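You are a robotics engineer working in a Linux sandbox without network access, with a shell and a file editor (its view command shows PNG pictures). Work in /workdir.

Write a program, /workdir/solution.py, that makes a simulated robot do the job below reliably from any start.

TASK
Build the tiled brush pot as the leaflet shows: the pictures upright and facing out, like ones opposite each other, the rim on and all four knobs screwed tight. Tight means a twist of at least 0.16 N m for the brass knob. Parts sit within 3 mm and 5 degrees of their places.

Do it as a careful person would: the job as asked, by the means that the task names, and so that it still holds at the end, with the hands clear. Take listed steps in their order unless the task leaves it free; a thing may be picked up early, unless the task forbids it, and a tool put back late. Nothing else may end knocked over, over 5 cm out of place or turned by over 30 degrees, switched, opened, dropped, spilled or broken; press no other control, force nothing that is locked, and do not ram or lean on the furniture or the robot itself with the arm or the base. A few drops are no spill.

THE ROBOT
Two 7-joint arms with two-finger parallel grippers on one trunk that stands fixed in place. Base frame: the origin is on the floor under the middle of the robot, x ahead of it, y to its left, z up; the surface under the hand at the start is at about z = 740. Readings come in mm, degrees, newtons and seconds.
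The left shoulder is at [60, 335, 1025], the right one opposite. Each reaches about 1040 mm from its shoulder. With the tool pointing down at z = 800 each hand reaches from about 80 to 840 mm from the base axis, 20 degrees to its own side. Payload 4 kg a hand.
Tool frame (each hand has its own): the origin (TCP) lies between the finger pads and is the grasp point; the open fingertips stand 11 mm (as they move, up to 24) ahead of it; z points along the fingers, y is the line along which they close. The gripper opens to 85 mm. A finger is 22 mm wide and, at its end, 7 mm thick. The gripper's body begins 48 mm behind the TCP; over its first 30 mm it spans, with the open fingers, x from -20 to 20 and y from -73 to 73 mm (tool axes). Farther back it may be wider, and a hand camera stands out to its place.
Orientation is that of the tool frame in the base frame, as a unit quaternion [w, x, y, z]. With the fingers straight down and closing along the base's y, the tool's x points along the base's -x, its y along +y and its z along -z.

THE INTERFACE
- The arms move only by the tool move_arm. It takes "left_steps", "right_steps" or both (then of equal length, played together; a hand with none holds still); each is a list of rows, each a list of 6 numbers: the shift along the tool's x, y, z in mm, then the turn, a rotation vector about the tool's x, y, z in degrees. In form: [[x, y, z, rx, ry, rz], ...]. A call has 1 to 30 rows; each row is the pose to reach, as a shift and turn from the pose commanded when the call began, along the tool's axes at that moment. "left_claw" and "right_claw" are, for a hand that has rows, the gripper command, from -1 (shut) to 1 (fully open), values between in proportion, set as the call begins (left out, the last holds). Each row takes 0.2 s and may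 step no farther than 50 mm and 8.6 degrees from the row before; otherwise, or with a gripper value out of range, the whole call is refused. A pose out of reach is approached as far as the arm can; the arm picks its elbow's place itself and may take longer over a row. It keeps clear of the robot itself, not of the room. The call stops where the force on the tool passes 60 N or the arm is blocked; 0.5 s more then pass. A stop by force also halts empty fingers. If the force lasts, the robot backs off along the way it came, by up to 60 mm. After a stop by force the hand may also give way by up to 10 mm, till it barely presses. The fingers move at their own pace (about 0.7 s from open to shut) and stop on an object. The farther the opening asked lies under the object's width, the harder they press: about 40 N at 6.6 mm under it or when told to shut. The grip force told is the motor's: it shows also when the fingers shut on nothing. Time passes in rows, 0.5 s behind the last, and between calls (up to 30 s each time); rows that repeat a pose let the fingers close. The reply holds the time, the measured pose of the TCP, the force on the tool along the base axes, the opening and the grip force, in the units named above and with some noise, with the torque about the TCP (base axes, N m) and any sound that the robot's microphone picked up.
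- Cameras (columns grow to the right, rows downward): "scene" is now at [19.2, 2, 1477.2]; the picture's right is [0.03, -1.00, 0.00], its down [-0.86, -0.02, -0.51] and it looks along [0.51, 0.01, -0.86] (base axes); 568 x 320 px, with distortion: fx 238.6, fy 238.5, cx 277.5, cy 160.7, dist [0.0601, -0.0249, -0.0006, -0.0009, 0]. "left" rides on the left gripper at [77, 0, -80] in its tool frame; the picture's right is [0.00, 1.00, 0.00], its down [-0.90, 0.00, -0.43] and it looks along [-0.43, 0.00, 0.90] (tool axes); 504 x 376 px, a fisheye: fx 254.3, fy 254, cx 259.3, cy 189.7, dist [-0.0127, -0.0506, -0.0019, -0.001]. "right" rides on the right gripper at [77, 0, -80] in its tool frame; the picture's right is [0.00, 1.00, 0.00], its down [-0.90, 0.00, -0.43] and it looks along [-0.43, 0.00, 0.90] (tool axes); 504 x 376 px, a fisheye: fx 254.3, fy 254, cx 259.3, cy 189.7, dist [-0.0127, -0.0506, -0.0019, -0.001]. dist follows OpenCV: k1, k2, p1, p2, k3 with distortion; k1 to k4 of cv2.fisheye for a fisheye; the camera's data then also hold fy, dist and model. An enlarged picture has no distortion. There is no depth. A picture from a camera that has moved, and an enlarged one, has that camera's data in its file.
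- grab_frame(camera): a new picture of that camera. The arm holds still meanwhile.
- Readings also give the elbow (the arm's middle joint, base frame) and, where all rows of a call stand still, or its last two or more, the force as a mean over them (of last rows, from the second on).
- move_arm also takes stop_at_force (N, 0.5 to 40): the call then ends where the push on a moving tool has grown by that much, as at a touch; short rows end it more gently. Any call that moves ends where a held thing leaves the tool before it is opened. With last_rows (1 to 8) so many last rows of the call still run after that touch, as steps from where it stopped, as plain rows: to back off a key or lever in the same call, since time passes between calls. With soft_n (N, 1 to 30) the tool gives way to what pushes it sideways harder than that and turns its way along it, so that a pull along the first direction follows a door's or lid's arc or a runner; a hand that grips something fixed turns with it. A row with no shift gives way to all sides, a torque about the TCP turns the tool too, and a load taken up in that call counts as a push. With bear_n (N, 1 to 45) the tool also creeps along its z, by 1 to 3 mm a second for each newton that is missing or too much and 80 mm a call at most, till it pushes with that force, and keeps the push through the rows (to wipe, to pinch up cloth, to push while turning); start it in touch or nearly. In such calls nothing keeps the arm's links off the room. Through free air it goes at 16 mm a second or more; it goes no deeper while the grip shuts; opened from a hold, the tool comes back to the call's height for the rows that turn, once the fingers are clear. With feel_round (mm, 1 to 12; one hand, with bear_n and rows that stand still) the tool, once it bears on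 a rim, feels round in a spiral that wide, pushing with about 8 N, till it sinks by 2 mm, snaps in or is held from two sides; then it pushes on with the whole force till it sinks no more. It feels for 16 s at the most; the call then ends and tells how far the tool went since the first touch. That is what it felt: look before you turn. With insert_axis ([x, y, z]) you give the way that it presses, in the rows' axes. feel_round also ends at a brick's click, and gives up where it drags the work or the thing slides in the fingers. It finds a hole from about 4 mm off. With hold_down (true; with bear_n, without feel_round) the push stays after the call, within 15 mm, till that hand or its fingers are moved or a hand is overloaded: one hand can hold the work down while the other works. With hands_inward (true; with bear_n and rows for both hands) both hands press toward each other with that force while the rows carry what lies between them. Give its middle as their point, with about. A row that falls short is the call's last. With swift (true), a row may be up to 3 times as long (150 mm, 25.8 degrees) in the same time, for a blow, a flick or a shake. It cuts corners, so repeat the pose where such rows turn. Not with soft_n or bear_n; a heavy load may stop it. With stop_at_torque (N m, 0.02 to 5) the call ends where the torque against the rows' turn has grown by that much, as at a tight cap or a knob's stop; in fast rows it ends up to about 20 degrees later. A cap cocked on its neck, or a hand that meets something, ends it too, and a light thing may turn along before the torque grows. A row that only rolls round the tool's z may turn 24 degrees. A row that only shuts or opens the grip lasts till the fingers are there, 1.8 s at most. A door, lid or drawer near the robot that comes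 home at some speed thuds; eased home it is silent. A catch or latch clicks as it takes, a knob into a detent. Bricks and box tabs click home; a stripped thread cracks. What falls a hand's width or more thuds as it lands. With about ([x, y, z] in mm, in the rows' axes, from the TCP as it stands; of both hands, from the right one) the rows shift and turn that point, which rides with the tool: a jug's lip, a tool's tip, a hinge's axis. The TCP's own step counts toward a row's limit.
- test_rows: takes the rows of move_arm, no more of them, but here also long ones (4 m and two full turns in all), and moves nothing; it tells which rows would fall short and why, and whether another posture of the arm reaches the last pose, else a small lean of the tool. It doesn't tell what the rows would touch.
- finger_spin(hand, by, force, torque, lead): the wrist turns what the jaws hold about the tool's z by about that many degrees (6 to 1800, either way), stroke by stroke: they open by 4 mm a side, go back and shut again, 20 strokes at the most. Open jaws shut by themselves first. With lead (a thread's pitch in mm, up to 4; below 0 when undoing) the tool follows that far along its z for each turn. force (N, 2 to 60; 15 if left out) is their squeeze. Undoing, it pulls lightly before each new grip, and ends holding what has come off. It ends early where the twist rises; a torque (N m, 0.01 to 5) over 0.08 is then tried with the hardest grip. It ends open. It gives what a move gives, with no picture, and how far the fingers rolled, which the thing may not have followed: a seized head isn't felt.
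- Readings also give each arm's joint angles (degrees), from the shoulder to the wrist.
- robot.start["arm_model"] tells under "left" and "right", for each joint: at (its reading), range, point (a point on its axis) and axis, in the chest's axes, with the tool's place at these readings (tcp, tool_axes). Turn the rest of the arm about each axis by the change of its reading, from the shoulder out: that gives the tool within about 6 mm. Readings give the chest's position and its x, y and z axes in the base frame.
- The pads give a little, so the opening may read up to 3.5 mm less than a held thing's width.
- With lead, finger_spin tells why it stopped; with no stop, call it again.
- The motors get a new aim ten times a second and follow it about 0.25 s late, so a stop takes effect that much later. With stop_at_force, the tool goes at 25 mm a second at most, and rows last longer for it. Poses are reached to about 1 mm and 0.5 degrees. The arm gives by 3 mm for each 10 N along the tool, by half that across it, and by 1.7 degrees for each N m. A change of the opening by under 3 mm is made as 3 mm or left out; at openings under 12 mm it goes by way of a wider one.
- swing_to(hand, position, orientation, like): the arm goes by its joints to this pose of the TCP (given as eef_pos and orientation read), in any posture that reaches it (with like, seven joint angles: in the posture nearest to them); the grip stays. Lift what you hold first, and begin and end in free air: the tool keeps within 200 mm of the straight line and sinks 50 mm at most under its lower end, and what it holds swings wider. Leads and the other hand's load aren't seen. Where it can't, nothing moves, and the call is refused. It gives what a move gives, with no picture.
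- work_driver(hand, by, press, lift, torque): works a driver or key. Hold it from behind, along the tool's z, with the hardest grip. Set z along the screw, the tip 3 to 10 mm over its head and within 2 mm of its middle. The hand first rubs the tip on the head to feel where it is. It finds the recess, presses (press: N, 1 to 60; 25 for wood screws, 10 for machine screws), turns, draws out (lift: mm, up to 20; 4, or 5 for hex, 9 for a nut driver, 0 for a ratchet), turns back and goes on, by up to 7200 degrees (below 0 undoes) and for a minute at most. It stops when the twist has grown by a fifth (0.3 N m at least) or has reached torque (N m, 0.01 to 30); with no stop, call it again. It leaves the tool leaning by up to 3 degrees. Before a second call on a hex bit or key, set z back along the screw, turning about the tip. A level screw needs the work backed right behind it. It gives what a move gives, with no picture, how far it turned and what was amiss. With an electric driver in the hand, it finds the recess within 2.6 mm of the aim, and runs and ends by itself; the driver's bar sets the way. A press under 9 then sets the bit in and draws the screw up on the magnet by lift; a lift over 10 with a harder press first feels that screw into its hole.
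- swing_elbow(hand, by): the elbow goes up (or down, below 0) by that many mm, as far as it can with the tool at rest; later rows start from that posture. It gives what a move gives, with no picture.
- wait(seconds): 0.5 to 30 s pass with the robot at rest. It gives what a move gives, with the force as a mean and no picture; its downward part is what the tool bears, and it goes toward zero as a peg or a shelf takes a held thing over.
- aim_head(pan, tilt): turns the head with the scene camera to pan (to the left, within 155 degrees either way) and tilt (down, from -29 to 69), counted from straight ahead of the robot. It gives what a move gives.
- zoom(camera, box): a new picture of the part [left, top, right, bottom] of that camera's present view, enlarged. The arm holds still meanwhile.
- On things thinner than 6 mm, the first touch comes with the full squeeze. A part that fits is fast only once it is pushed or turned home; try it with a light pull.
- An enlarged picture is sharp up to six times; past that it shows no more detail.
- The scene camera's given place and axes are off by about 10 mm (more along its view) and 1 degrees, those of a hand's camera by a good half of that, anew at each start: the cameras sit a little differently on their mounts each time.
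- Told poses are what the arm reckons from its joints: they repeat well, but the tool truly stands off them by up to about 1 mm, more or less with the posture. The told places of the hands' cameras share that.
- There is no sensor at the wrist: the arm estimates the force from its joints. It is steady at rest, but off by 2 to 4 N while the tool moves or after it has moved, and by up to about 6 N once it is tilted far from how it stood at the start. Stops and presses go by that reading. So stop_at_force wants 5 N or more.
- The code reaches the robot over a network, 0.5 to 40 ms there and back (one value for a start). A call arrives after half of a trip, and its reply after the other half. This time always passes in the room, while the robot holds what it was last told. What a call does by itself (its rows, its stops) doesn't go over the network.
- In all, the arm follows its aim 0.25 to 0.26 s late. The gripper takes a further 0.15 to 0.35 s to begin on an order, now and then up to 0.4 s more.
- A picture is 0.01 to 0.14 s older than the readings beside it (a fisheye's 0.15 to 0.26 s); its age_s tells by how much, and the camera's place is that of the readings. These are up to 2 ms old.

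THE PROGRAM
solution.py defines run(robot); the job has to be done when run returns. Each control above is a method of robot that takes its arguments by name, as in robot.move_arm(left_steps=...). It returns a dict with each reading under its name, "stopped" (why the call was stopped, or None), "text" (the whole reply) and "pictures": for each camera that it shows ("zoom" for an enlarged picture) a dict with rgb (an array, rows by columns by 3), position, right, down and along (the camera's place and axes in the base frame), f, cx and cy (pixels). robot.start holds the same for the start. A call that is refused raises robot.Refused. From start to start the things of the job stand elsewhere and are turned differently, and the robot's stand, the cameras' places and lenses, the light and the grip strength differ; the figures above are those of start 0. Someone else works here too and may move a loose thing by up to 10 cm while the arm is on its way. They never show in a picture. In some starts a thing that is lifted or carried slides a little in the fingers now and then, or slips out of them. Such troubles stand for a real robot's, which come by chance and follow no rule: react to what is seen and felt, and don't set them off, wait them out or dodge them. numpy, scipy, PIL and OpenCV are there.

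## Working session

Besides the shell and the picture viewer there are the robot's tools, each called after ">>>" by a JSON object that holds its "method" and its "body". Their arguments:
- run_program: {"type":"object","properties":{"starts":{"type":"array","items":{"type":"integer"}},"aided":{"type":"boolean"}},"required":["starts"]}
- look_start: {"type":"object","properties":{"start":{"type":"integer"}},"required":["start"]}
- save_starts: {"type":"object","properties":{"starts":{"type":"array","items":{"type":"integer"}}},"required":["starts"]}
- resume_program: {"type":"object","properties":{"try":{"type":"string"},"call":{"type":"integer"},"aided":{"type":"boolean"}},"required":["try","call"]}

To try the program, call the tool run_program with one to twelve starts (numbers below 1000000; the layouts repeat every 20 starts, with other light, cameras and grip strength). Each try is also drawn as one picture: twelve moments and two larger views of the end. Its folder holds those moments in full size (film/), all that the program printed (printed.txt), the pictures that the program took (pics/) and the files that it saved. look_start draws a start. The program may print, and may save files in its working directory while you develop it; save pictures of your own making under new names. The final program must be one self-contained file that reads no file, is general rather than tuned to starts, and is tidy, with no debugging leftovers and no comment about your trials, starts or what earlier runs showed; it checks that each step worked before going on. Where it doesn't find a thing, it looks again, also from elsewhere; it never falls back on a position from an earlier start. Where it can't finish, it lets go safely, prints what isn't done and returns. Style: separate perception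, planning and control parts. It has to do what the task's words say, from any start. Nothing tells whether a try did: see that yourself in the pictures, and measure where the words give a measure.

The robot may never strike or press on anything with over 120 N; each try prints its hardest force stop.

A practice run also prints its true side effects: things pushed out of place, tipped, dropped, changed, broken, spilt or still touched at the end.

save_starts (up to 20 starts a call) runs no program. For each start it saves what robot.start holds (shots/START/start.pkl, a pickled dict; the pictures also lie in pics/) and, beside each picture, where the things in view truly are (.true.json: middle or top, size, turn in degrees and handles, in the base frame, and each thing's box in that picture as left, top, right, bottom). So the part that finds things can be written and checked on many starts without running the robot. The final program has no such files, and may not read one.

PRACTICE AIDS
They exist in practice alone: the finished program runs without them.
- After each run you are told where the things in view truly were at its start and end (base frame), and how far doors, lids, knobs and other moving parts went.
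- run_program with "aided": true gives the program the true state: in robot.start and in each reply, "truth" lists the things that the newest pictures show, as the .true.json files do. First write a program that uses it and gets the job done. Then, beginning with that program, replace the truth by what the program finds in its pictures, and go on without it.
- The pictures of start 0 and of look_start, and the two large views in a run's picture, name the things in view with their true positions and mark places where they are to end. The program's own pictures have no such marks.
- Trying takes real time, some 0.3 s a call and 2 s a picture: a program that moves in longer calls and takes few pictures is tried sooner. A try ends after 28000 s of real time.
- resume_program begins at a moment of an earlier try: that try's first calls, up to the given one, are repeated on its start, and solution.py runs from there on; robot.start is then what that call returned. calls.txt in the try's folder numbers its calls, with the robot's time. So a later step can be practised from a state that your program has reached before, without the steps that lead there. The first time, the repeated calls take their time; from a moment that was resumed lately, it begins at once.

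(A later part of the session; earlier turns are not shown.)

>>> {"method": "run_program", "body": {"starts": [88,72,71,73,74,75]}}

```text
start 88: the program ran to its end; ended at 2097 s after 857 calls; force stops 0; side effects: none; picture: runs/038_start88/film.png
truly, at the start (base frame, mm): pot base middle [635.0, -57.0, 809.0], turned -52.0 degrees; grooved post middle [445.0, 117.0, 804.0], turned -95.0 degrees; tall fish tile middle [535.0, -254.0, 802.0], turned -87.0 degrees; grooved post middle [507.0, 111.0, 804.0], turned -5.0 degrees; tall flower tile middle [596.0, -251.0, 802.0], turned -87.0 degrees; grooved post middle [569.0, 106.0, 804.0], turned -95.0 degrees; tall fish tile middle [658.0, -248.0, 802.0], turned -87.0 degrees; grooved post middle [631.0, 100.0, 804.0], turned 175.0 degrees; tall flower tile middle [720.0, -244.0, 802.0], turned -87.0 degrees; square rim middle [523.0, 261.0, 746.0], turned 57.0 degrees; brass knob middle [504.0, -39.0, 749.0], turned -128.0 degrees; brass knob middle [428.0, -225.0, 749.0], turned 21.0 degrees; brass knob middle [439.0, -297.0, 749.0], turned 82.0 degrees; brass knob middle [449.0, -444.0, 749.0], turned 85.0 degrees; tile rack middle [627.0, -249.0, 759.0], turned -87.0 degrees; peg stand middle [538.0, 109.0, 757.0], turned -95.0 degrees
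truly, at the end (base frame, mm): pot base middle [605.0, -57.0, 809.0], turned -54.0 degrees; grooved post middle [668.0, -67.0, 804.0], turned 126.0 degrees; tall fish tile middle [641.0, -31.0, 807.0], turned 126.0 degrees; grooved post middle [595.0, -120.0, 804.0], turned 37.0 degrees; tall flower tile middle [631.0, -93.0, 807.0], turned 36.0 degrees; grooved post middle [542.0, -47.0, 804.0], turned -54.0 degrees; tall fish tile middle [569.0, -83.0, 807.0], turned -54.0 degrees; grooved post middle [615.0, 5.0, 804.0], turned -144.0 degrees; tall flower tile middle [579.0, -22.0, 807.0], turned -144.0 degrees; square rim middle [605.0, -58.0, 863.0], turned 36.0 degrees; brass knob middle [595.0, -120.0, 878.0], turned -121.0 degrees; brass knob middle [615.0, 6.0, 878.0], turned 11.0 degrees; brass knob middle [668.0, -67.0, 878.0], turned 97.0 degrees; brass knob middle [542.0, -48.0, 878.0], turned 95.0 degrees; unfired yellow dish middle [434.0, 540.0, 750.0], turned -83.0 degrees; unfired teal cup middle [519.0, 630.0, 762.0], turned -95.0 degrees
The pot is built; its knobs bore twists of [0.26, 0.3, 0.26, 0.26] N m.

start 72: the program ran to its end; ended at 1964 s after 820 calls; force stops 0; side effects: none; picture: runs/038_start72/film.png
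truly, at the start (base frame, mm): pot base middle [640.0, -83.0, 809.0], turned -171.0 degrees; grooved post middle [475.0, 191.0, 804.0], turned -119.0 degrees; tall fish tile middle [512.0, -334.0, 802.0], turned -75.0 degrees; grooved post middle [529.0, 162.0, 804.0], turned -29.0 degrees; tall flower tile middle [572.0, -318.0, 802.0], turned -75.0 degrees; grooved post middle [583.0, 132.0, 804.0], turned -119.0 degrees; tall fish tile middle [632.0, -302.0, 802.0], turned -75.0 degrees; grooved post middle [638.0, 102.0, 804.0], turned 151.0 degrees; tall flower tile middle [692.0, -286.0, 802.0], turned -75.0 degrees; square rim middle [614.0, 354.0, 746.0], turned 99.0 degrees; brass knob middle [531.0, -199.0, 749.0], turned -78.0 degrees; brass knob middle [392.0, -218.0, 749.0], turned -55.0 degrees; brass knob middle [505.0, -7.0, 749.0], turned -156.0 degrees; brass knob middle [504.0, -506.0, 749.0], turned 135.0 degrees; tile rack middle [602.0, -310.0, 759.0], turned -75.0 degrees; peg stand middle [556.0, 147.0, 757.0], turned -119.0 degrees
truly, at the end (base frame, mm): pot base middle [623.0, -89.0, 809.0], turned 178.0 degrees; grooved post middle [667.0, -135.0, 804.0], turned 88.0 degrees; tall fish tile middle [669.0, -90.0, 807.0], turned 88.0 degrees; grooved post middle [577.0, -133.0, 804.0], turned 0.0 degrees; tall flower tile middle [622.0, -134.0, 807.0], turned -2.0 degrees; grooved post middle [579.0, -43.0, 804.0], turned -93.0 degrees; tall fish tile middle [578.0, -88.0, 807.0], turned -92.0 degrees; grooved post middle [670.0, -46.0, 804.0], turned 178.0 degrees; tall flower tile middle [624.0, -45.0, 807.0], turned 178.0 degrees; square rim middle [622.0, -90.0, 863.0], turned 88.0 degrees; brass knob middle [579.0, -43.0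, 878.0], turned -89.0 degrees; brass knob middle [669.0, -46.0, 878.0], turned -38.0 degrees; brass knob middle [577.0, -133.0, 878.0], turned 140.0 degrees; brass knob middle [667.0, -136.0, 878.0], turned 145.0 degrees; unfired yellow dish middle [434.0, 540.0, 750.0], turned -83.0 degrees; unfired teal cup middle [519.0, 630.0, 762.0], turned -95.0 degrees
The pot is built; its knobs bore twists of [0.3, 0.3, 0.3, 0.3] N m.

start 71: the program ran to its end; ended at 2061 s after 848 calls; force stops 0; side effects: none; picture: runs/038_start71/film.png
truly, at the start (base frame, mm): pot base middle [571.0, -9.0, 809.0], turned 108.0 degrees; grooved post middle [402.0, 127.0, 804.0], turned -86.0 degrees; tall fish tile middle [358.0, -265.0, 802.0], turned -95.0 degrees; grooved post middle [464.0, 132.0, 804.0], turned 4.0 degrees; tall flower tile middle [420.0, -271.0, 802.0], turned -95.0 degrees; grooved post middle [526.0, 137.0, 804.0], turned -86.0 degrees; tall fish tile middle [482.0, -276.0, 802.0], turned -95.0 degrees; grooved post middle [588.0, 142.0, 804.0], turned -176.0 degrees; tall flower tile middle [543.0, -282.0, 802.0], turned -95.0 degrees; square rim middle [525.0, 360.0, 746.0], turned 69.0 degrees; brass knob middle [401.0, -362.0, 749.0], turned 166.0 degrees; brass knob middle [403.0, -3.0, 749.0], turned 141.0 degrees; brass knob middle [469.0, -521.0, 749.0], turned -115.0 degrees; brass knob middle [456.0, -425.0, 749.0], turned -30.0 degrees; peg stand middle [495.0, 135.0, 757.0], turned -86.0 degrees; tile rack middle [451.0, -273.0, 759.0], turned -95.0 degrees
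truly, at the end (base frame, mm): pot base middle [567.0, -13.0, 809.0], turned 106.0 degrees; grooved post middle [512.0, 18.0, 804.0], turned -75.0 degrees; tall fish tile middle [612.0, -1.0, 807.0], turned 106.0 degrees; grooved post middle [536.0, -68.0, 804.0], turned 15.0 degrees; tall flower tile middle [556.0, 30.0, 807.0], turned -165.0 degrees; grooved post middle [599.0, 42.0, 804.0], turned -164.0 degrees; tall fish tile middle [524.0, -25.0, 807.0], turned -74.0 degrees; grooved post middle [623.0, -44.0, 804.0], turned 105.0 degrees; tall flower tile middle [580.0, -56.0, 807.0], turned 16.0 degrees; square rim middle [567.0, -13.0, 863.0], turned 16.0 degrees; brass knob middle [512.0, 18.0, 878.0], turned -177.0 degrees; brass knob middle [623.0, -44.0, 878.0], turned 102.0 degrees; brass knob middle [536.0, -69.0, 878.0], turned -83.0 degrees; brass knob middle [599.0, 42.0, 878.0], turned -15.0 degrees; unfired yellow dish middle [384.0, 540.0, 750.0], turned -83.0 degrees; unfired yellow dish middle [471.0, 540.0, 750.0], turned -95.0 degrees
Looking again: the fingers did not shut on the knob.
The pot is built; its knobs bore twists of [0.3, 0.3, 0.3, 0.3] N m.

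start 73: the program ran to its end; ended at 1969 s after 813 calls; force stops 0; side effects: none; picture: runs/038_start73/film.png
truly, at the start (base frame, mm): pot base middle [594.0, -7.0, 809.0], turned 8.0 degrees; grooved post middle [524.0, 181.0, 804.0], turned -88.0 degrees; tall fish tile middle [432.0, -154.0, 802.0], turned -90.0 degrees; grooved post middle [586.0, 183.0, 804.0], turned 2.0 degrees; tall flower tile middle [494.0, -154.0, 802.0], turned -90.0 degrees; grooved post middle [647.0, 186.0, 804.0], turned -88.0 degrees; tall fish tile middle [556.0, -154.0, 802.0], turned -90.0 degrees; grooved post middle [709.0, 188.0, 804.0], turned -178.0 degrees; tall flower tile middle [618.0, -155.0, 802.0], turned -90.0 degrees; square rim middle [617.0, 394.0, 746.0], turned 98.0 degrees; brass knob middle [626.0, -326.0, 749.0], turned -28.0 degrees; brass knob middle [744.0, -118.0, 749.0], turned 47.0 degrees; brass knob middle [695.0, -194.0, 749.0], turned 83.0 degrees; brass knob middle [539.0, -386.0, 749.0], turned 86.0 degrees; tile rack middle [525.0, -154.0, 759.0], turned -90.0 degrees; peg stand middle [616.0, 184.0, 757.0], turned -88.0 degrees
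truly, at the end (base frame, mm): pot base middle [585.0, -8.0, 809.0], turned 8.0 degrees; grooved post middle [535.0, 31.0, 804.0], turned -82.0 degrees; tall fish tile middle [630.0, -2.0, 807.0], turned 98.0 degrees; grooved post middle [547.0, -59.0, 804.0], turned 8.0 degrees; tall flower tile middle [580.0, 36.0, 807.0], turned -173.0 degrees; grooved post middle [624.0, 42.0, 804.0], turned -172.0 degrees; tall fish tile middle [541.0, -14.0, 807.0], turned -82.0 degrees; grooved post middle [636.0, -46.0, 804.0], turned 98.0 degrees; tall flower tile middle [592.0, -52.0, 807.0], turned 8.0 degrees; square rim middle [584.0, -8.0, 863.0], turned 97.0 degrees; brass knob middle [547.0, -58.0, 878.0], turned 11.0 degrees; brass knob middle [535.0, 31.0, 878.0], turned 37.0 degrees; brass knob middle [636.0, -46.0, 878.0], turned 62.0 degrees; brass knob middle [624.0, 43.0, 878.0], turned 125.0 degrees; unfired yellow dish middle [434.0, 590.0, 750.0], turned -83.0 degrees; unfired yellow dish middle [521.0, 590.0, 750.0], turned -95.0 degrees
The pot is built; its knobs bore twists of [0.3, 0.26, 0.26, 0.26] N m.

start 74: the program ran to its end; ended at 2125 s after 868 calls; force stops 0; side effects: none; picture: runs/038_start74/film.png
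truly, at the start (base frame, mm): pot base middle [551.0, 63.0, 809.0], turned -99.0 degrees; grooved post middle [399.0, 201.0, 804.0], turned -94.0 degrees; tall fish tile middle [347.0, -231.0, 802.0], turned -90.0 degrees; grooved post middle [460.0, 197.0, 804.0], turned -4.0 degrees; tall flower tile middle [409.0, -231.0, 802.0], turned -90.0 degrees; grooved post middle [522.0, 193.0, 804.0], turned -94.0 degrees; tall fish tile middle [471.0, -231.0, 802.0], turned -90.0 degrees; grooved post middle [584.0, 190.0, 804.0], turned 176.0 degrees; tall flower tile middle [533.0, -231.0, 802.0], turned -90.0 degrees; square rim middle [569.0, 370.0, 746.0], turned -68.0 degrees; brass knob middle [681.0, 77.0, 749.0], turned 159.0 degrees; brass knob middle [558.0, -373.0, 749.0], turned -168.0 degrees; brass knob middle [446.0, 22.0, 749.0], turned 93.0 degrees; brass knob middle [659.0, -139.0, 749.0], turned -175.0 degrees; tile rack middle [440.0, -231.0, 759.0], turned -90.0 degrees; peg stand middle [491.0, 195.0, 757.0], turned -94.0 degrees
truly, at the end (base frame, mm): pot base middle [545.0, 64.0, 809.0], turned -101.0 degrees; grooved post middle [598.0, 99.0, 804.0], turned 168.0 degrees; tall fish tile middle [554.0, 108.0, 807.0], turned 169.0 degrees; grooved post middle [510.0, 117.0, 804.0], turned -101.0 degrees; tall flower tile middle [588.0, 55.0, 807.0], turned 79.0 degrees; grooved post middle [492.0, 28.0, 804.0], turned -9.0 degrees; tall fish tile middle [537.0, 20.0, 807.0], turned -11.0 degrees; grooved post middle [580.0, 11.0, 804.0], turned 79.0 degrees; tall flower tile middle [501.0, 73.0, 807.0], turned -102.0 degrees; square rim middle [545.0, 63.0, 863.0], turned -101.0 degrees; brass knob middle [492.0, 28.0, 878.0], turned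 80.0 degrees; brass knob middle [581.0, 11.0, 878.0], turned -134.0 degrees; brass knob middle [509.0, 116.0, 878.0], turned 75.0 degrees; brass knob middle [598.0, 100.0, 878.0], turned 167.0 degrees; unfired yellow dish middle [384.0, 590.0, 750.0], turned -83.0 degrees; unfired yellow dish middle [471.0, 590.0, 750.0], turned -95.0 degrees
The pot is built; its knobs bore twists of [0.3, 0.3, 0.3, 0.3] N m.

start 75: the program ran to its end; ended at 2099 s after 860 calls; force stops 0; side effects: none; picture: runs/038_start75/film.png
truly, at the start (base frame, mm): pot base middle [547.0, 28.0, 809.0], turned -94.0 degrees; grooved post middle [357.0, 187.0, 804.0], turned -96.0 degrees; tall fish tile middle [413.0, -276.0, 802.0], turned -108.0 degrees; grooved post middle [419.0, 180.0, 804.0], turned -6.0 degrees; tall flower tile middle [472.0, -295.0, 802.0], turned -108.0 degrees; grooved post middle [481.0, 174.0, 804.0], turned -96.0 degrees; tall fish tile middle [531.0, -314.0, 802.0], turned -108.0 degrees; grooved post middle [542.0, 168.0, 804.0], turned 174.0 degrees; tall flower tile middle [590.0, -334.0, 802.0], turned -108.0 degrees; square rim middle [530.0, 354.0, 746.0], turned -28.0 degrees; brass knob middle [433.0, -10.0, 749.0], turned -122.0 degrees; brass knob middle [516.0, -457.0, 749.0], turned -132.0 degrees; brass knob middle [405.0, -164.0, 749.0], turned 29.0 degrees; brass knob middle [622.0, -502.0, 749.0], turned -146.0 degrees; tile rack middle [501.0, -305.0, 759.0], turned -108.0 degrees; peg stand middle [450.0, 177.0, 757.0], turned -96.0 degrees
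truly, at the end (base frame, mm): pot base middle [550.0, 31.0, 809.0], turned -96.0 degrees; grooved post middle [510.0, 80.0, 804.0], turned -98.0 degrees; tall fish tile middle [595.0, 26.0, 807.0], turned 84.0 degrees; grooved post middle [500.0, -9.0, 804.0], turned -6.0 degrees; tall flower tile middle [556.0, 75.0, 807.0], turned 174.0 degrees; grooved post middle [600.0, 70.0, 804.0], turned 174.0 degrees; tall fish tile middle [506.0, 36.0, 807.0], turned -96.0 degrees; grooved post middle [590.0, -19.0, 804.0], turned 85.0 degrees; tall flower tile middle [545.0, -14.0, 807.0], turned -7.0 degrees; square rim middle [551.0, 30.0, 863.0], turned -96.0 degrees; brass knob middle [510.0, 80.0, 878.0], turned -159.0 degrees; brass knob middle [501.0, -9.0, 878.0], turned -95.0 degrees; brass knob middle [600.0, 71.0, 878.0], turned 48.0 degrees; brass knob middle [590.0, -19.0, 878.0], turned -96.0 degrees; unfired yellow dish middle [384.0, 540.0, 750.0], turned -83.0 degrees; unfired yellow dish middle [471.0, 540.0, 750.0], turned -95.0 degrees
Looking again: the knob slipped out of the fingers.
The pot is built; its knobs bore twists of [0.3, 0.3, 0.3, 0.3] N m.
```

```bash
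cd /workdir && cmp solution.py final_a.py && wc solution.py && ls runs | tail -5 && ls runs/038_start*/
```

```text
  2488  14305 118354 solution.py
038_start72
038_start73
038_start74
038_start75
038_start88
runs/038_start71/:
calls.txt
film
film.png
pics
printed.txt
solution.py

runs/038_start72/:
calls.txt
film
film.png
pics
printed.txt
solution.py

runs/038_start73/:
calls.txt
film
film.png
pics
printed.txt
solution.py

runs/038_start74/:
calls.txt
film
film.png
pics
printed.txt
solution.py

runs/038_start75/:
calls.txt
film
film.png
pics
printed.txt
solution.py

runs/038_start88/:
calls.txt
film
film.png
pics
printed.txt
solution.py
```

View /workdir/runs/038_start75/film.png

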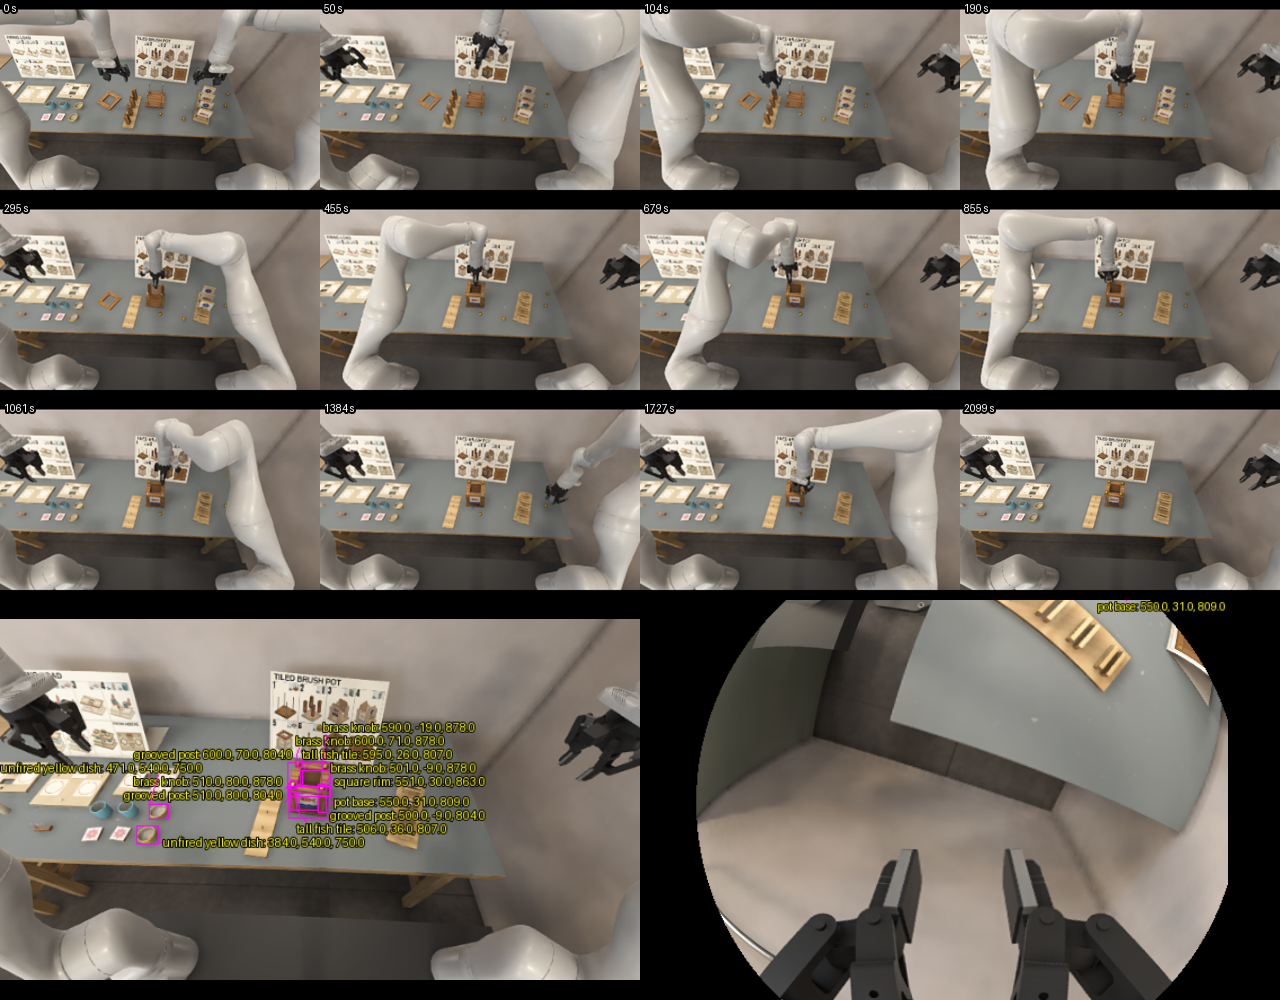

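```bash
cd /workdir && cat runs/038_start75/printed.txt && cmp runs/038_start75/solution.py solution.py
```

```text
Looking again: the knob slipped out of the fingers.
The pot is built; its knobs bore twists of [0.3, 0.3, 0.3, 0.3] N m.
```

>>> {"method": "run_program", "body": {"starts": [76,77,78,79,82,84]}}

```text
start 76: the program ran to its end; ended at 835 s after 512 calls; force stops 0; side effects: none; picture: runs/039_start76/film.png
truly, at the start (base frame, mm): pot base middle [506.0, 100.0, 809.0], turned 180.0 degrees; grooved post middle [303.0, 259.0, 804.0], turned -97.0 degrees; tall fish tile middle [393.0, -252.0, 802.0], turned -60.0 degrees; grooved post middle [364.0, 251.0, 804.0], turned -7.0 degrees; tall flower tile middle [446.0, -221.0, 802.0], turned -60.0 degrees; grooved post middle [426.0, 243.0, 804.0], turned -97.0 degrees; tall fish tile middle [500.0, -190.0, 802.0], turned -60.0 degrees; grooved post middle [487.0, 235.0, 804.0], turned 173.0 degrees; tall flower tile middle [554.0, -159.0, 802.0], turned -60.0 degrees; square rim middle [362.0, 399.0, 746.0], turned 13.0 degrees; brass knob middle [299.0, -139.0, 749.0], turned -63.0 degrees; brass knob middle [529.0, -67.0, 749.0], turned 21.0 degrees; brass knob middle [278.0, -62.0, 749.0], turned -53.0 degrees; brass knob middle [309.0, -261.0, 749.0], turned -144.0 degrees; tile rack middle [473.0, -205.0, 759.0], turned -60.0 degrees; peg stand middle [395.0, 247.0, 757.0], turned -97.0 degrees
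truly, at the end (base frame, mm): pot base middle [505.0, 93.0, 809.0], turned 172.0 degrees; grooved post middle [467.0, 143.0, 804.0], turned -97.0 degrees; tall fish tile middle [511.0, 137.0, 807.0], turned 171.0 degrees; grooved post middle [543.0, 41.0, 804.0], turned 82.0 degrees; tall flower tile middle [549.0, 85.0, 807.0], turned 81.0 degrees; grooved post middle [454.0, 55.0, 804.0], turned -8.0 degrees; tall fish tile middle [498.0, 48.0, 807.0], turned -9.0 degrees; grooved post middle [556.0, 131.0, 804.0], turned 171.0 degrees; tall flower tile middle [673.0, -24.0, 773.0], turned -178.0 degrees; square rim middle [362.0, 399.0, 746.0], turned 13.0 degrees; brass knob middle [299.0, -139.0, 749.0], turned -63.0 degrees; brass knob middle [529.0, -67.0, 749.0], turned 21.0 degrees; brass knob middle [278.0, -62.0, 749.0], turned -53.0 degrees; brass knob middle [309.0, -261.0, 749.0], turned -144.0 degrees; unfired yellow dish middle [371.0, 640.0, 750.0], turned -95.0 degrees; unfired yellow dish middle [284.0, 640.0, 750.0], turned -83.0 degrees
Looking again: the tile does not go into its seat.
Looking again: the tile is not where it was put.
Looking again: no tile can be brought to the pot.
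Looking again: no tile can be brought to the pot.
Looking again: no tile can be brought to the pot.
Looking again: no tile can be brought to the pot.
Looking again: no tile can be brought to the pot.
Looking again: no tile can be brought to the pot.
Looking again: no tile can be brought to the pot.
Not done: 1 flower tile(s) not in place.
Not done: 1 rim(s) not in place.
Not done: 4 knob(s) not in place.

start 77: the program ran to its end; ended at 2012 s after 813 calls; force stops 0; side effects: none; picture: runs/039_start77/film.png
truly, at the start (base frame, mm): pot base middle [576.0, -54.0, 809.0], turned -66.0 degrees; grooved post middle [466.0, 117.0, 804.0], turned -99.0 degrees; tall fish tile middle [393.0, -235.0, 802.0], turned -87.0 degrees; grooved post middle [527.0, 107.0, 804.0], turned -9.0 degrees; tall flower tile middle [455.0, -232.0, 802.0], turned -87.0 degrees; grooved post middle [589.0, 98.0, 804.0], turned -99.0 degrees; tall fish tile middle [516.0, -229.0, 802.0], turned -87.0 degrees; grooved post middle [650.0, 88.0, 804.0], turned 171.0 degrees; tall flower tile middle [578.0, -226.0, 802.0], turned -87.0 degrees; square rim middle [589.0, 241.0, 746.0], turned -177.0 degrees; brass knob middle [353.0, -118.0, 749.0], turned -128.0 degrees; brass knob middle [586.0, -442.0, 749.0], turned -44.0 degrees; brass knob middle [469.0, -494.0, 749.0], turned 33.0 degrees; brass knob middle [667.0, -259.0, 749.0], turned 118.0 degrees; tile rack middle [486.0, -231.0, 759.0], turned -87.0 degrees; peg stand middle [558.0, 102.0, 757.0], turned -99.0 degrees
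truly, at the end (base frame, mm): pot base middle [575.0, -57.0, 809.0], turned -66.0 degrees; grooved post middle [635.0, -79.0, 804.0], turned 115.0 degrees; tall fish tile middle [616.0, -39.0, 807.0], turned 114.0 degrees; grooved post middle [598.0, 2.0, 804.0], turned -156.0 degrees; tall flower tile middle [557.0, -16.0, 807.0], turned -156.0 degrees; grooved post middle [553.0, -117.0, 804.0], turned 24.0 degrees; tall fish tile middle [534.0, -75.0, 807.0], turned -66.0 degrees; grooved post middle [516.0, -34.0, 804.0], turned -66.0 degrees; tall flower tile middle [594.0, -98.0, 807.0], turned 24.0 degrees; square rim middle [575.0, -57.0, 863.0], turned 114.0 degrees; brass knob middle [515.0, -35.0, 878.0], turned -156.0 degrees; brass knob middle [597.0, 2.0, 878.0], turned -7.0 degrees; brass knob middle [635.0, -79.0, 878.0], turned 92.0 degrees; brass knob middle [553.0, -117.0, 878.0], turned 115.0 degrees; unfired teal cup middle [469.0, 580.0, 762.0], turned -95.0 degrees; unfired yellow dish middle [384.0, 490.0, 750.0], turned -83.0 degrees
The pot is built; its knobs bore twists of [0.26, 0.26, 0.3, 0.26] N m.

start 78: the program ran to its end; ended at 2042 s after 852 calls; force stops 0; side effects: none; picture: runs/039_start78/film.png
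truly, at the start (base frame, mm): pot base middle [472.0, 96.0, 809.0], turned -80.0 degrees; grooved post middle [369.0, 290.0, 804.0], turned -63.0 degrees; tall fish tile middle [447.0, -81.0, 802.0], turned -83.0 degrees; grooved post middle [424.0, 318.0, 804.0], turned 27.0 degrees; tall flower tile middle [508.0, -74.0, 802.0], turned -83.0 degrees; grooved post middle [479.0, 347.0, 804.0], turned -63.0 degrees; tall fish tile middle [570.0, -67.0, 802.0], turned -83.0 degrees; grooved post middle [534.0, 375.0, 804.0], turned -153.0 degrees; tall flower tile middle [631.0, -60.0, 802.0], turned -83.0 degrees; square rim middle [587.0, 515.0, 746.0], turned -11.0 degrees; brass knob middle [546.0, -190.0, 749.0], turned -10.0 degrees; brass knob middle [749.0, -88.0, 749.0], turned 34.0 degrees; brass knob middle [496.0, -367.0, 749.0], turned -175.0 degrees; brass knob middle [631.0, -192.0, 749.0], turned 110.0 degrees; peg stand middle [451.0, 332.0, 757.0], turned -63.0 degrees; tile rack middle [539.0, -71.0, 759.0], turned -83.0 degrees
truly, at the end (base frame, mm): pot base middle [475.0, 98.0, 809.0], turned -81.0 degrees; grooved post middle [423.0, 136.0, 804.0], turned -81.0 degrees; tall fish tile middle [481.0, 54.0, 807.0], turned 9.0 degrees; grooved post middle [437.0, 47.0, 804.0], turned 9.0 degrees; tall flower tile middle [430.0, 91.0, 807.0], turned -81.0 degrees; grooved post middle [511.0, 150.0, 804.0], turned -171.0 degrees; tall fish tile middle [467.0, 142.0, 807.0], turned -171.0 degrees; grooved post middle [526.0, 61.0, 804.0], turned 101.0 degrees; tall flower tile middle [518.0, 106.0, 807.0], turned 100.0 degrees; square rim middle [475.0, 99.0, 863.0], turned -81.0 degrees; brass knob middle [512.0, 150.0, 878.0], turned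 -15.0 degrees; brass knob middle [423.0, 135.0, 878.0], turned 75.0 degrees; brass knob middle [438.0, 46.0, 878.0], turned -147.0 degrees; brass knob middle [526.0, 61.0, 878.0], turned 91.0 degrees; unfired yellow dish middle [384.0, 690.0, 750.0], turned -83.0 degrees; unfired yellow dish middle [471.0, 690.0, 750.0], turned -95.0 degrees
The pot is built; its knobs bore twists of [0.3, 0.26, 0.3, 0.26] N m.

start 79: the program ran to its end; ended at 2283 s after 956 calls; force stops 0; side effects: none; picture: runs/039_start79/film.png
truly, at the start (base frame, mm): pot base middle [617.0, -111.0, 809.0], turned -125.0 degrees; grooved post middle [445.0, 83.0, 804.0], turned -103.0 degrees; tall fish tile middle [452.0, -361.0, 802.0], turned -89.0 degrees; grooved post middle [506.0, 69.0, 804.0], turned -13.0 degrees; tall flower tile middle [514.0, -360.0, 802.0], turned -89.0 degrees; grooved post middle [566.0, 56.0, 804.0], turned -103.0 degrees; tall fish tile middle [576.0, -359.0, 802.0], turned -89.0 degrees; grooved post middle [627.0, 42.0, 804.0], turned 167.0 degrees; tall flower tile middle [638.0, -357.0, 802.0], turned -89.0 degrees; square rim middle [514.0, 241.0, 746.0], turned 131.0 degrees; brass knob middle [648.0, -491.0, 749.0], turned -47.0 degrees; brass knob middle [401.0, -199.0, 749.0], turned 130.0 degrees; brass knob middle [438.0, -449.0, 749.0], turned -131.0 degrees; brass knob middle [447.0, -503.0, 749.0], turned -121.0 degrees; peg stand middle [536.0, 62.0, 757.0], turned -103.0 degrees; tile rack middle [545.0, -359.0, 759.0], turned -89.0 degrees
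truly, at the end (base frame, mm): pot base middle [618.0, -111.0, 809.0], turned -126.0 degrees; grooved post middle [609.0, -48.0, 804.0], turned -126.0 degrees; tall fish tile middle [645.0, -75.0, 807.0], turned 144.0 degrees; grooved post middle [628.0, -174.0, 804.0], turned 56.0 degrees; tall flower tile middle [655.0, -136.0, 807.0], turned 54.0 degrees; grooved post middle [555.0, -121.0, 804.0], turned -37.0 degrees; tall fish tile middle [592.0, -147.0, 807.0], turned -35.0 degrees; grooved post middle [681.0, -100.0, 804.0], turned 144.0 degrees; tall flower tile middle [583.0, -85.0, 807.0], turned -126.0 degrees; square rim middle [618.0, -111.0, 863.0], turned 55.0 degrees; brass knob middle [608.0, -48.0, 878.0], turned 17.0 degrees; brass knob middle [681.0, -101.0, 878.0], turned 116.0 degrees; brass knob middle [555.0, -121.0, 878.0], turned -97.0 degrees; brass knob middle [628.0, -174.0, 878.0], turned -102.0 degrees; unfired yellow dish middle [434.0, 490.0, 750.0], turned -83.0 degrees; unfired teal cup middle [519.0, 580.0, 762.0], turned -95.0 degrees
Looking again: the knob is not where it was.
Looking again: the knob slipped out of the fingers.
The pot is built; its knobs bore twists of [0.26, 0.3, 0.26, 0.26] N m.

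start 82: the program ran to its end; ended at 1940 s after 806 calls; force stops 0; side effects: none; picture: runs/039_start82/film.png
truly, at the start (base frame, mm): pot base middle [408.0, 59.0, 809.0], turned -124.0 degrees; grooved post middle [354.0, 230.0, 804.0], turned -94.0 degrees; tall fish tile middle [368.0, -253.0, 802.0], turned -81.0 degrees; grooved post middle [416.0, 226.0, 804.0], turned -4.0 degrees; tall flower tile middle [429.0, -243.0, 802.0], turned -81.0 degrees; grooved post middle [478.0, 222.0, 804.0], turned -94.0 degrees; tall fish tile middle [490.0, -233.0, 802.0], turned -81.0 degrees; grooved post middle [540.0, 218.0, 804.0], turned 176.0 degrees; tall flower tile middle [551.0, -223.0, 802.0], turned -81.0 degrees; square rim middle [662.0, 330.0, 746.0], turned -84.0 degrees; brass knob middle [652.0, -292.0, 749.0], turned -81.0 degrees; brass knob middle [525.0, -77.0, 749.0], turned 78.0 degrees; brass knob middle [651.0, -176.0, 749.0], turned -120.0 degrees; brass knob middle [563.0, -336.0, 749.0], turned 65.0 degrees; peg stand middle [447.0, 224.0, 757.0], turned -94.0 degrees; tile rack middle [459.0, -238.0, 759.0], turned -81.0 degrees
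truly, at the end (base frame, mm): pot base middle [404.0, 59.0, 809.0], turned -124.0 degrees; grooved post middle [415.0, -3.0, 804.0], turned 56.0 degrees; tall fish tile middle [429.0, 96.0, 807.0], turned 146.0 degrees; grooved post middle [341.0, 48.0, 804.0], turned -36.0 degrees; tall flower tile middle [368.0, 85.0, 807.0], turned -125.0 degrees; grooved post middle [393.0, 122.0, 804.0], turned -124.0 degrees; tall fish tile middle [378.0, 23.0, 807.0], turned -34.0 degrees; grooved post middle [467.0, 71.0, 804.0], turned 145.0 degrees; tall flower tile middle [440.0, 34.0, 807.0], turned 55.0 degrees; square rim middle [404.0, 59.0, 863.0], turned -124.0 degrees; brass knob middle [416.0, -3.0, 878.0], turned -65.0 degrees; brass knob middle [466.0, 71.0, 878.0], turned 53.0 degrees; brass knob middle [392.0, 122.0, 878.0], turned -129.0 degrees; brass knob middle [341.0, 48.0, 878.0], turned 109.0 degrees; unfired yellow dish middle [421.0, 590.0, 750.0], turned -95.0 degrees; unfired yellow dish middle [334.0, 590.0, 750.0], turned -83.0 degrees
The pot is built; its knobs bore twists of [0.3, 0.3, 0.3, 0.3] N m.

start 84: the program ran to its end; ended at 1996 s after 830 calls; force stops 0; side effects: none; picture: runs/039_start84/film.png
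truly, at the start (base frame, mm): pot base middle [596.0, -17.0, 809.0], turned 25.0 degrees; grooved post middle [411.0, 151.0, 804.0], turned -87.0 degrees; tall fish tile middle [483.0, -269.0, 802.0], turned -102.0 degrees; grooved post middle [473.0, 154.0, 804.0], turned 3.0 degrees; tall flower tile middle [544.0, -282.0, 802.0], turned -102.0 degrees; grooved post middle [535.0, 157.0, 804.0], turned -87.0 degrees; tall fish tile middle [605.0, -294.0, 802.0], turned -102.0 degrees; grooved post middle [597.0, 160.0, 804.0], turned -177.0 degrees; tall flower tile middle [665.0, -307.0, 802.0], turned -102.0 degrees; square rim middle [633.0, 305.0, 746.0], turned -45.0 degrees; brass knob middle [634.0, -165.0, 749.0], turned 100.0 degrees; brass knob middle [392.0, -415.0, 749.0], turned 88.0 degrees; brass knob middle [467.0, -94.0, 749.0], turned 163.0 degrees; brass knob middle [747.0, -349.0, 749.0], turned 53.0 degrees; peg stand middle [504.0, 156.0, 757.0], turned -87.0 degrees; tile rack middle [574.0, -288.0, 759.0], turned -102.0 degrees
truly, at the end (base frame, mm): pot base middle [592.0, -17.0, 809.0], turned 24.0 degrees; grooved post middle [533.0, 7.0, 804.0], turned -67.0 degrees; tall fish tile middle [633.0, 1.0, 807.0], turned 114.0 degrees; grooved post middle [569.0, -76.0, 804.0], turned 24.0 degrees; tall flower tile middle [575.0, 24.0, 807.0], turned -157.0 degrees; grooved post middle [616.0, 42.0, 804.0], turned -156.0 degrees; tall fish tile middle [551.0, -34.0, 807.0], turned -67.0 degrees; grooved post middle [652.0, -39.0, 804.0], turned 114.0 degrees; tall flower tile middle [610.0, -57.0, 807.0], turned 24.0 degrees; square rim middle [592.0, -17.0, 863.0], turned -66.0 degrees; brass knob middle [569.0, -76.0, 878.0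], turned 75.0 degrees; brass knob middle [533.0, 6.0, 878.0], turned 139.0 degrees; brass knob middle [651.0, -40.0, 878.0], turned 173.0 degrees; brass knob middle [615.0, 43.0, 878.0], turned 51.0 degrees; unfired yellow dish middle [434.0, 540.0, 750.0], turned -83.0 degrees; unfired teal cup middle [519.0, 630.0, 762.0], turned -95.0 degrees
The pot is built; its knobs bore twists of [0.3, 0.3, 0.3, 0.3] N m.
```

View /workdir/runs/039_start76/film.png

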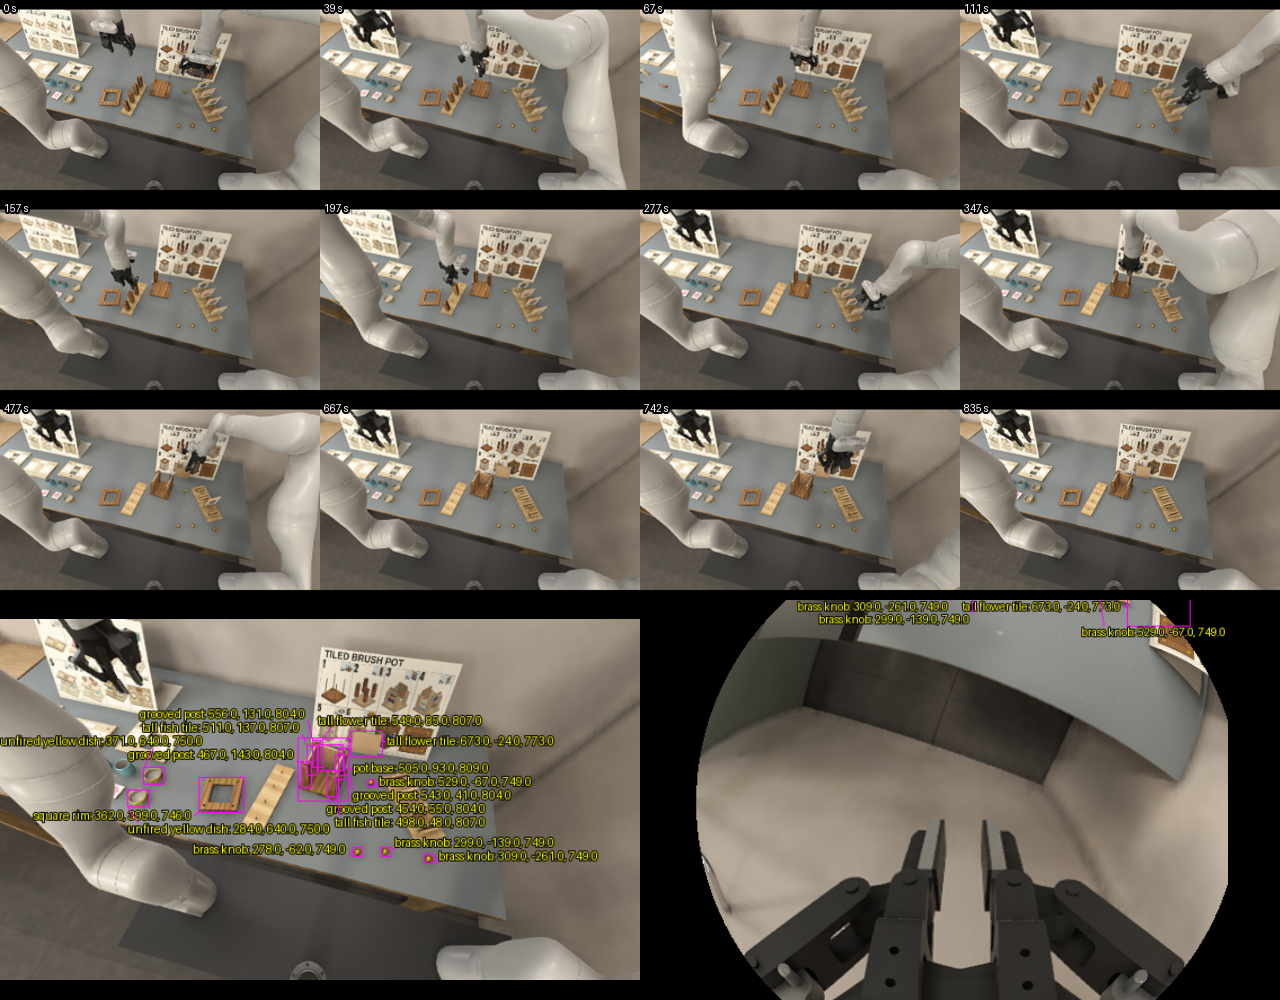

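```bash
cd /workdir && wc -l src/*.py && ls runs/039_start76/pics | wc -l && sed -n 1,520p runs/039_start76/calls.txt | cut -c1-170 | sed -n 230,420p
```

```text
    51 src/arm0.py
   241 src/control.py
    94 src/debug.py
   286 src/edges.py
    26 src/exp1.py
    12 src/exp10.py
     4 src/exp11.py
    43 src/exp2.py
    11 src/exp3.py
    33 src/exp4.py
    34 src/exp5.py
    32 src/exp6.py
    30 src/exp7.py
    35 src/exp8.py
    13 src/exp9.py
   107 src/geometry.py
     7 src/head.py
   600 src/job.py
   319 src/parts.py
   365 src/planning.py
   150 src/regrip.py
   252 src/strays.py
   161 src/survey.py
  2906 total
298
230 377.4 s move_arm
231 379.1 s move_arm
232 380.6 s move_arm
233 381.7 s move_arm
234 381.8 s zoom
235 382.3 s zoom
236 383.4 s move_arm
237 384.7 s move_arm
238 385.4 s move_arm
239 386.2 s move_arm
240 386.9 s move_arm
241 388.5 s move_arm
242 389.8 s move_arm
243 389.9 s zoom
244 391.4 s move_arm
245 392.9 s move_arm
246 394.0 s move_arm
247 394.0 s zoom
248 394.6 s zoom
249 395.9 s move_arm
250 397.3 s move_arm
251 398.0 s move_arm
252 398.7 s move_arm
253 399.4 s move_arm
254 401.2 s move_arm
255 402.5 s move_arm
256 404.6 s move_arm
257 406.0 s move_arm
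258 407.2 s move_arm
259 408.4 s move_arm
260 408.4 s zoom
261 410.5 s move_arm
262 411.6 s move_arm
263 413.1 s move_arm
264 413.8 s move_arm
265 414.5 s move_arm
266 416.1 s move_arm
267 417.4 s move_arm
268 419.3 s move_arm
269 421.0 s move_arm
270 422.3 s move_arm
271 422.3 s zoom
272 423.6 s move_arm
273 424.4 s move_arm
274 425.1 s move_arm
275 425.8 s move_arm
276 427.2 s move_arm
277 428.6 s move_arm
278 430.1 s move_arm
279 432.2 s move_arm
280 433.8 s move_arm
281 434.9 s move_arm
282 434.9 s zoom
283 436.2 s move_arm
284 437.4 s move_arm
285 438.1 s move_arm
286 439.7 s move_arm
287 441.6 s move_arm
288 442.9 s move_arm
289 444.9 s move_arm
290 446.4 s move_arm
291 447.5 s move_arm
292 447.6 s zoom
293 448.9 s move_arm
294 450.0 s move_arm
295 450.9 s move_arm
296 452.4 s move_arm
297 453.7 s move_arm
298 455.9 s move_arm
299 457.9 s move_arm
300 459.0 s move_arm
301 460.3 s move_arm
302 461.6 s move_arm
303 461.6 s zoom
304 462.5 s move_arm
305 464.2 s move_arm
306 464.3 s zoom
307 464.6 s test_rows
308 465.5 s move_arm
309 467.4 s move_arm
310 469.7 s move_arm
311 469.7 s zoom
312 471.5 s move_arm
313 473.6 s move_arm
314 475.0 s move_arm
315 475.8 s move_arm
316 476.7 s move_arm
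317 478.4 s move_arm
318 479.7 s move_arm
319 481.5 s move_arm
320 484.4 s move_arm
321 485.9 s move_arm
322 486.0 s zoom
323 488.1 s move_arm
324 489.2 s move_arm
325 489.2 s zoom
326 490.0 s move_arm
327 493.3 s move_arm
328 493.3 s zoom
329 495.4 s move_arm
330 499.3 s move_arm
331 503.4 s move_arm
332 503.4 s zoom
333 505.6 s move_arm
334 505.6 s zoom
335 508.2 s move_arm
336 508.2 s zoom
337 510.2 s move_arm
338 510.2 s zoom
339 514.3 s move_arm
340 516.5 s move_arm
341 516.5 s zoom
342 518.6 s move_arm
343 518.7 s zoom
344 521.2 s move_arm
345 521.3 s zoom
346 523.2 s move_arm
347 523.2 s zoom
348 534.2 s move_arm
349 536.1 s move_arm
350 536.1 s zoom
351 536.2 s zoom
352 536.3 s zoom
353 537.3 s move_arm
354 540.6 s move_arm
355 540.6 s zoom
356 540.8 s zoom
357 540.9 s zoom
358 546.0 s move_arm
359 547.8 s move_arm
360 547.8 s zoom
361 549.9 s move_arm
362 550.0 s zoom
363 552.9 s move_arm
364 552.9 s zoom
365 565.4 s move_arm
366 565.5 s zoom
367 569.6 s move_arm
368 569.6 s zoom
369 571.8 s move_arm
370 571.8 s zoom
371 573.8 s move_arm
372 578.0 s move_arm
373 579.5 s move_arm
374 584.1 s move_arm
375 586.8 s move_arm
376 586.8 s zoom
377 587.7 s move_arm
378 590.0 s move_arm
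379 591.3 s move_arm
380 593.2 s move_arm
381 593.3 s zoom
382 594.5 s move_arm
383 599.2 s move_arm
384 600.0 s move_arm
385 601.5 s move_arm
386 603.2 s move_arm
387 604.3 s move_arm
388 604.4 s zoom
389 604.9 s zoom
390 606.3 s move_arm
391 607.6 s move_arm
392 609.4 s move_arm
393 610.7 s move_arm
394 612.6 s move_arm
395 614.9 s move_arm
396 618.8 s move_arm
397 620.9 s move_arm
398 622.3 s move_arm
399 623.5 s move_arm
400 625.9 s move_arm
401 626.0 s zoom
402 627.8 s move_arm
403 633.7 s move_arm
404 636.4 s move_arm
405 636.4 s zoom
406 638.5 s move_arm
407 638.6 s zoom
408 641.1 s move_arm
409 641.1 s zoom
410 643.1 s move_arm
411 643.1 s zoom
412 646.6 s move_arm
413 649.7 s move_arm
414 649.7 s zoom
415 651.8 s move_arm
416 651.9 s zoom
417 654.4 s move_arm
418 654.4 s zoom
419 656.4 s move_arm
420 656.4 s zoom
```

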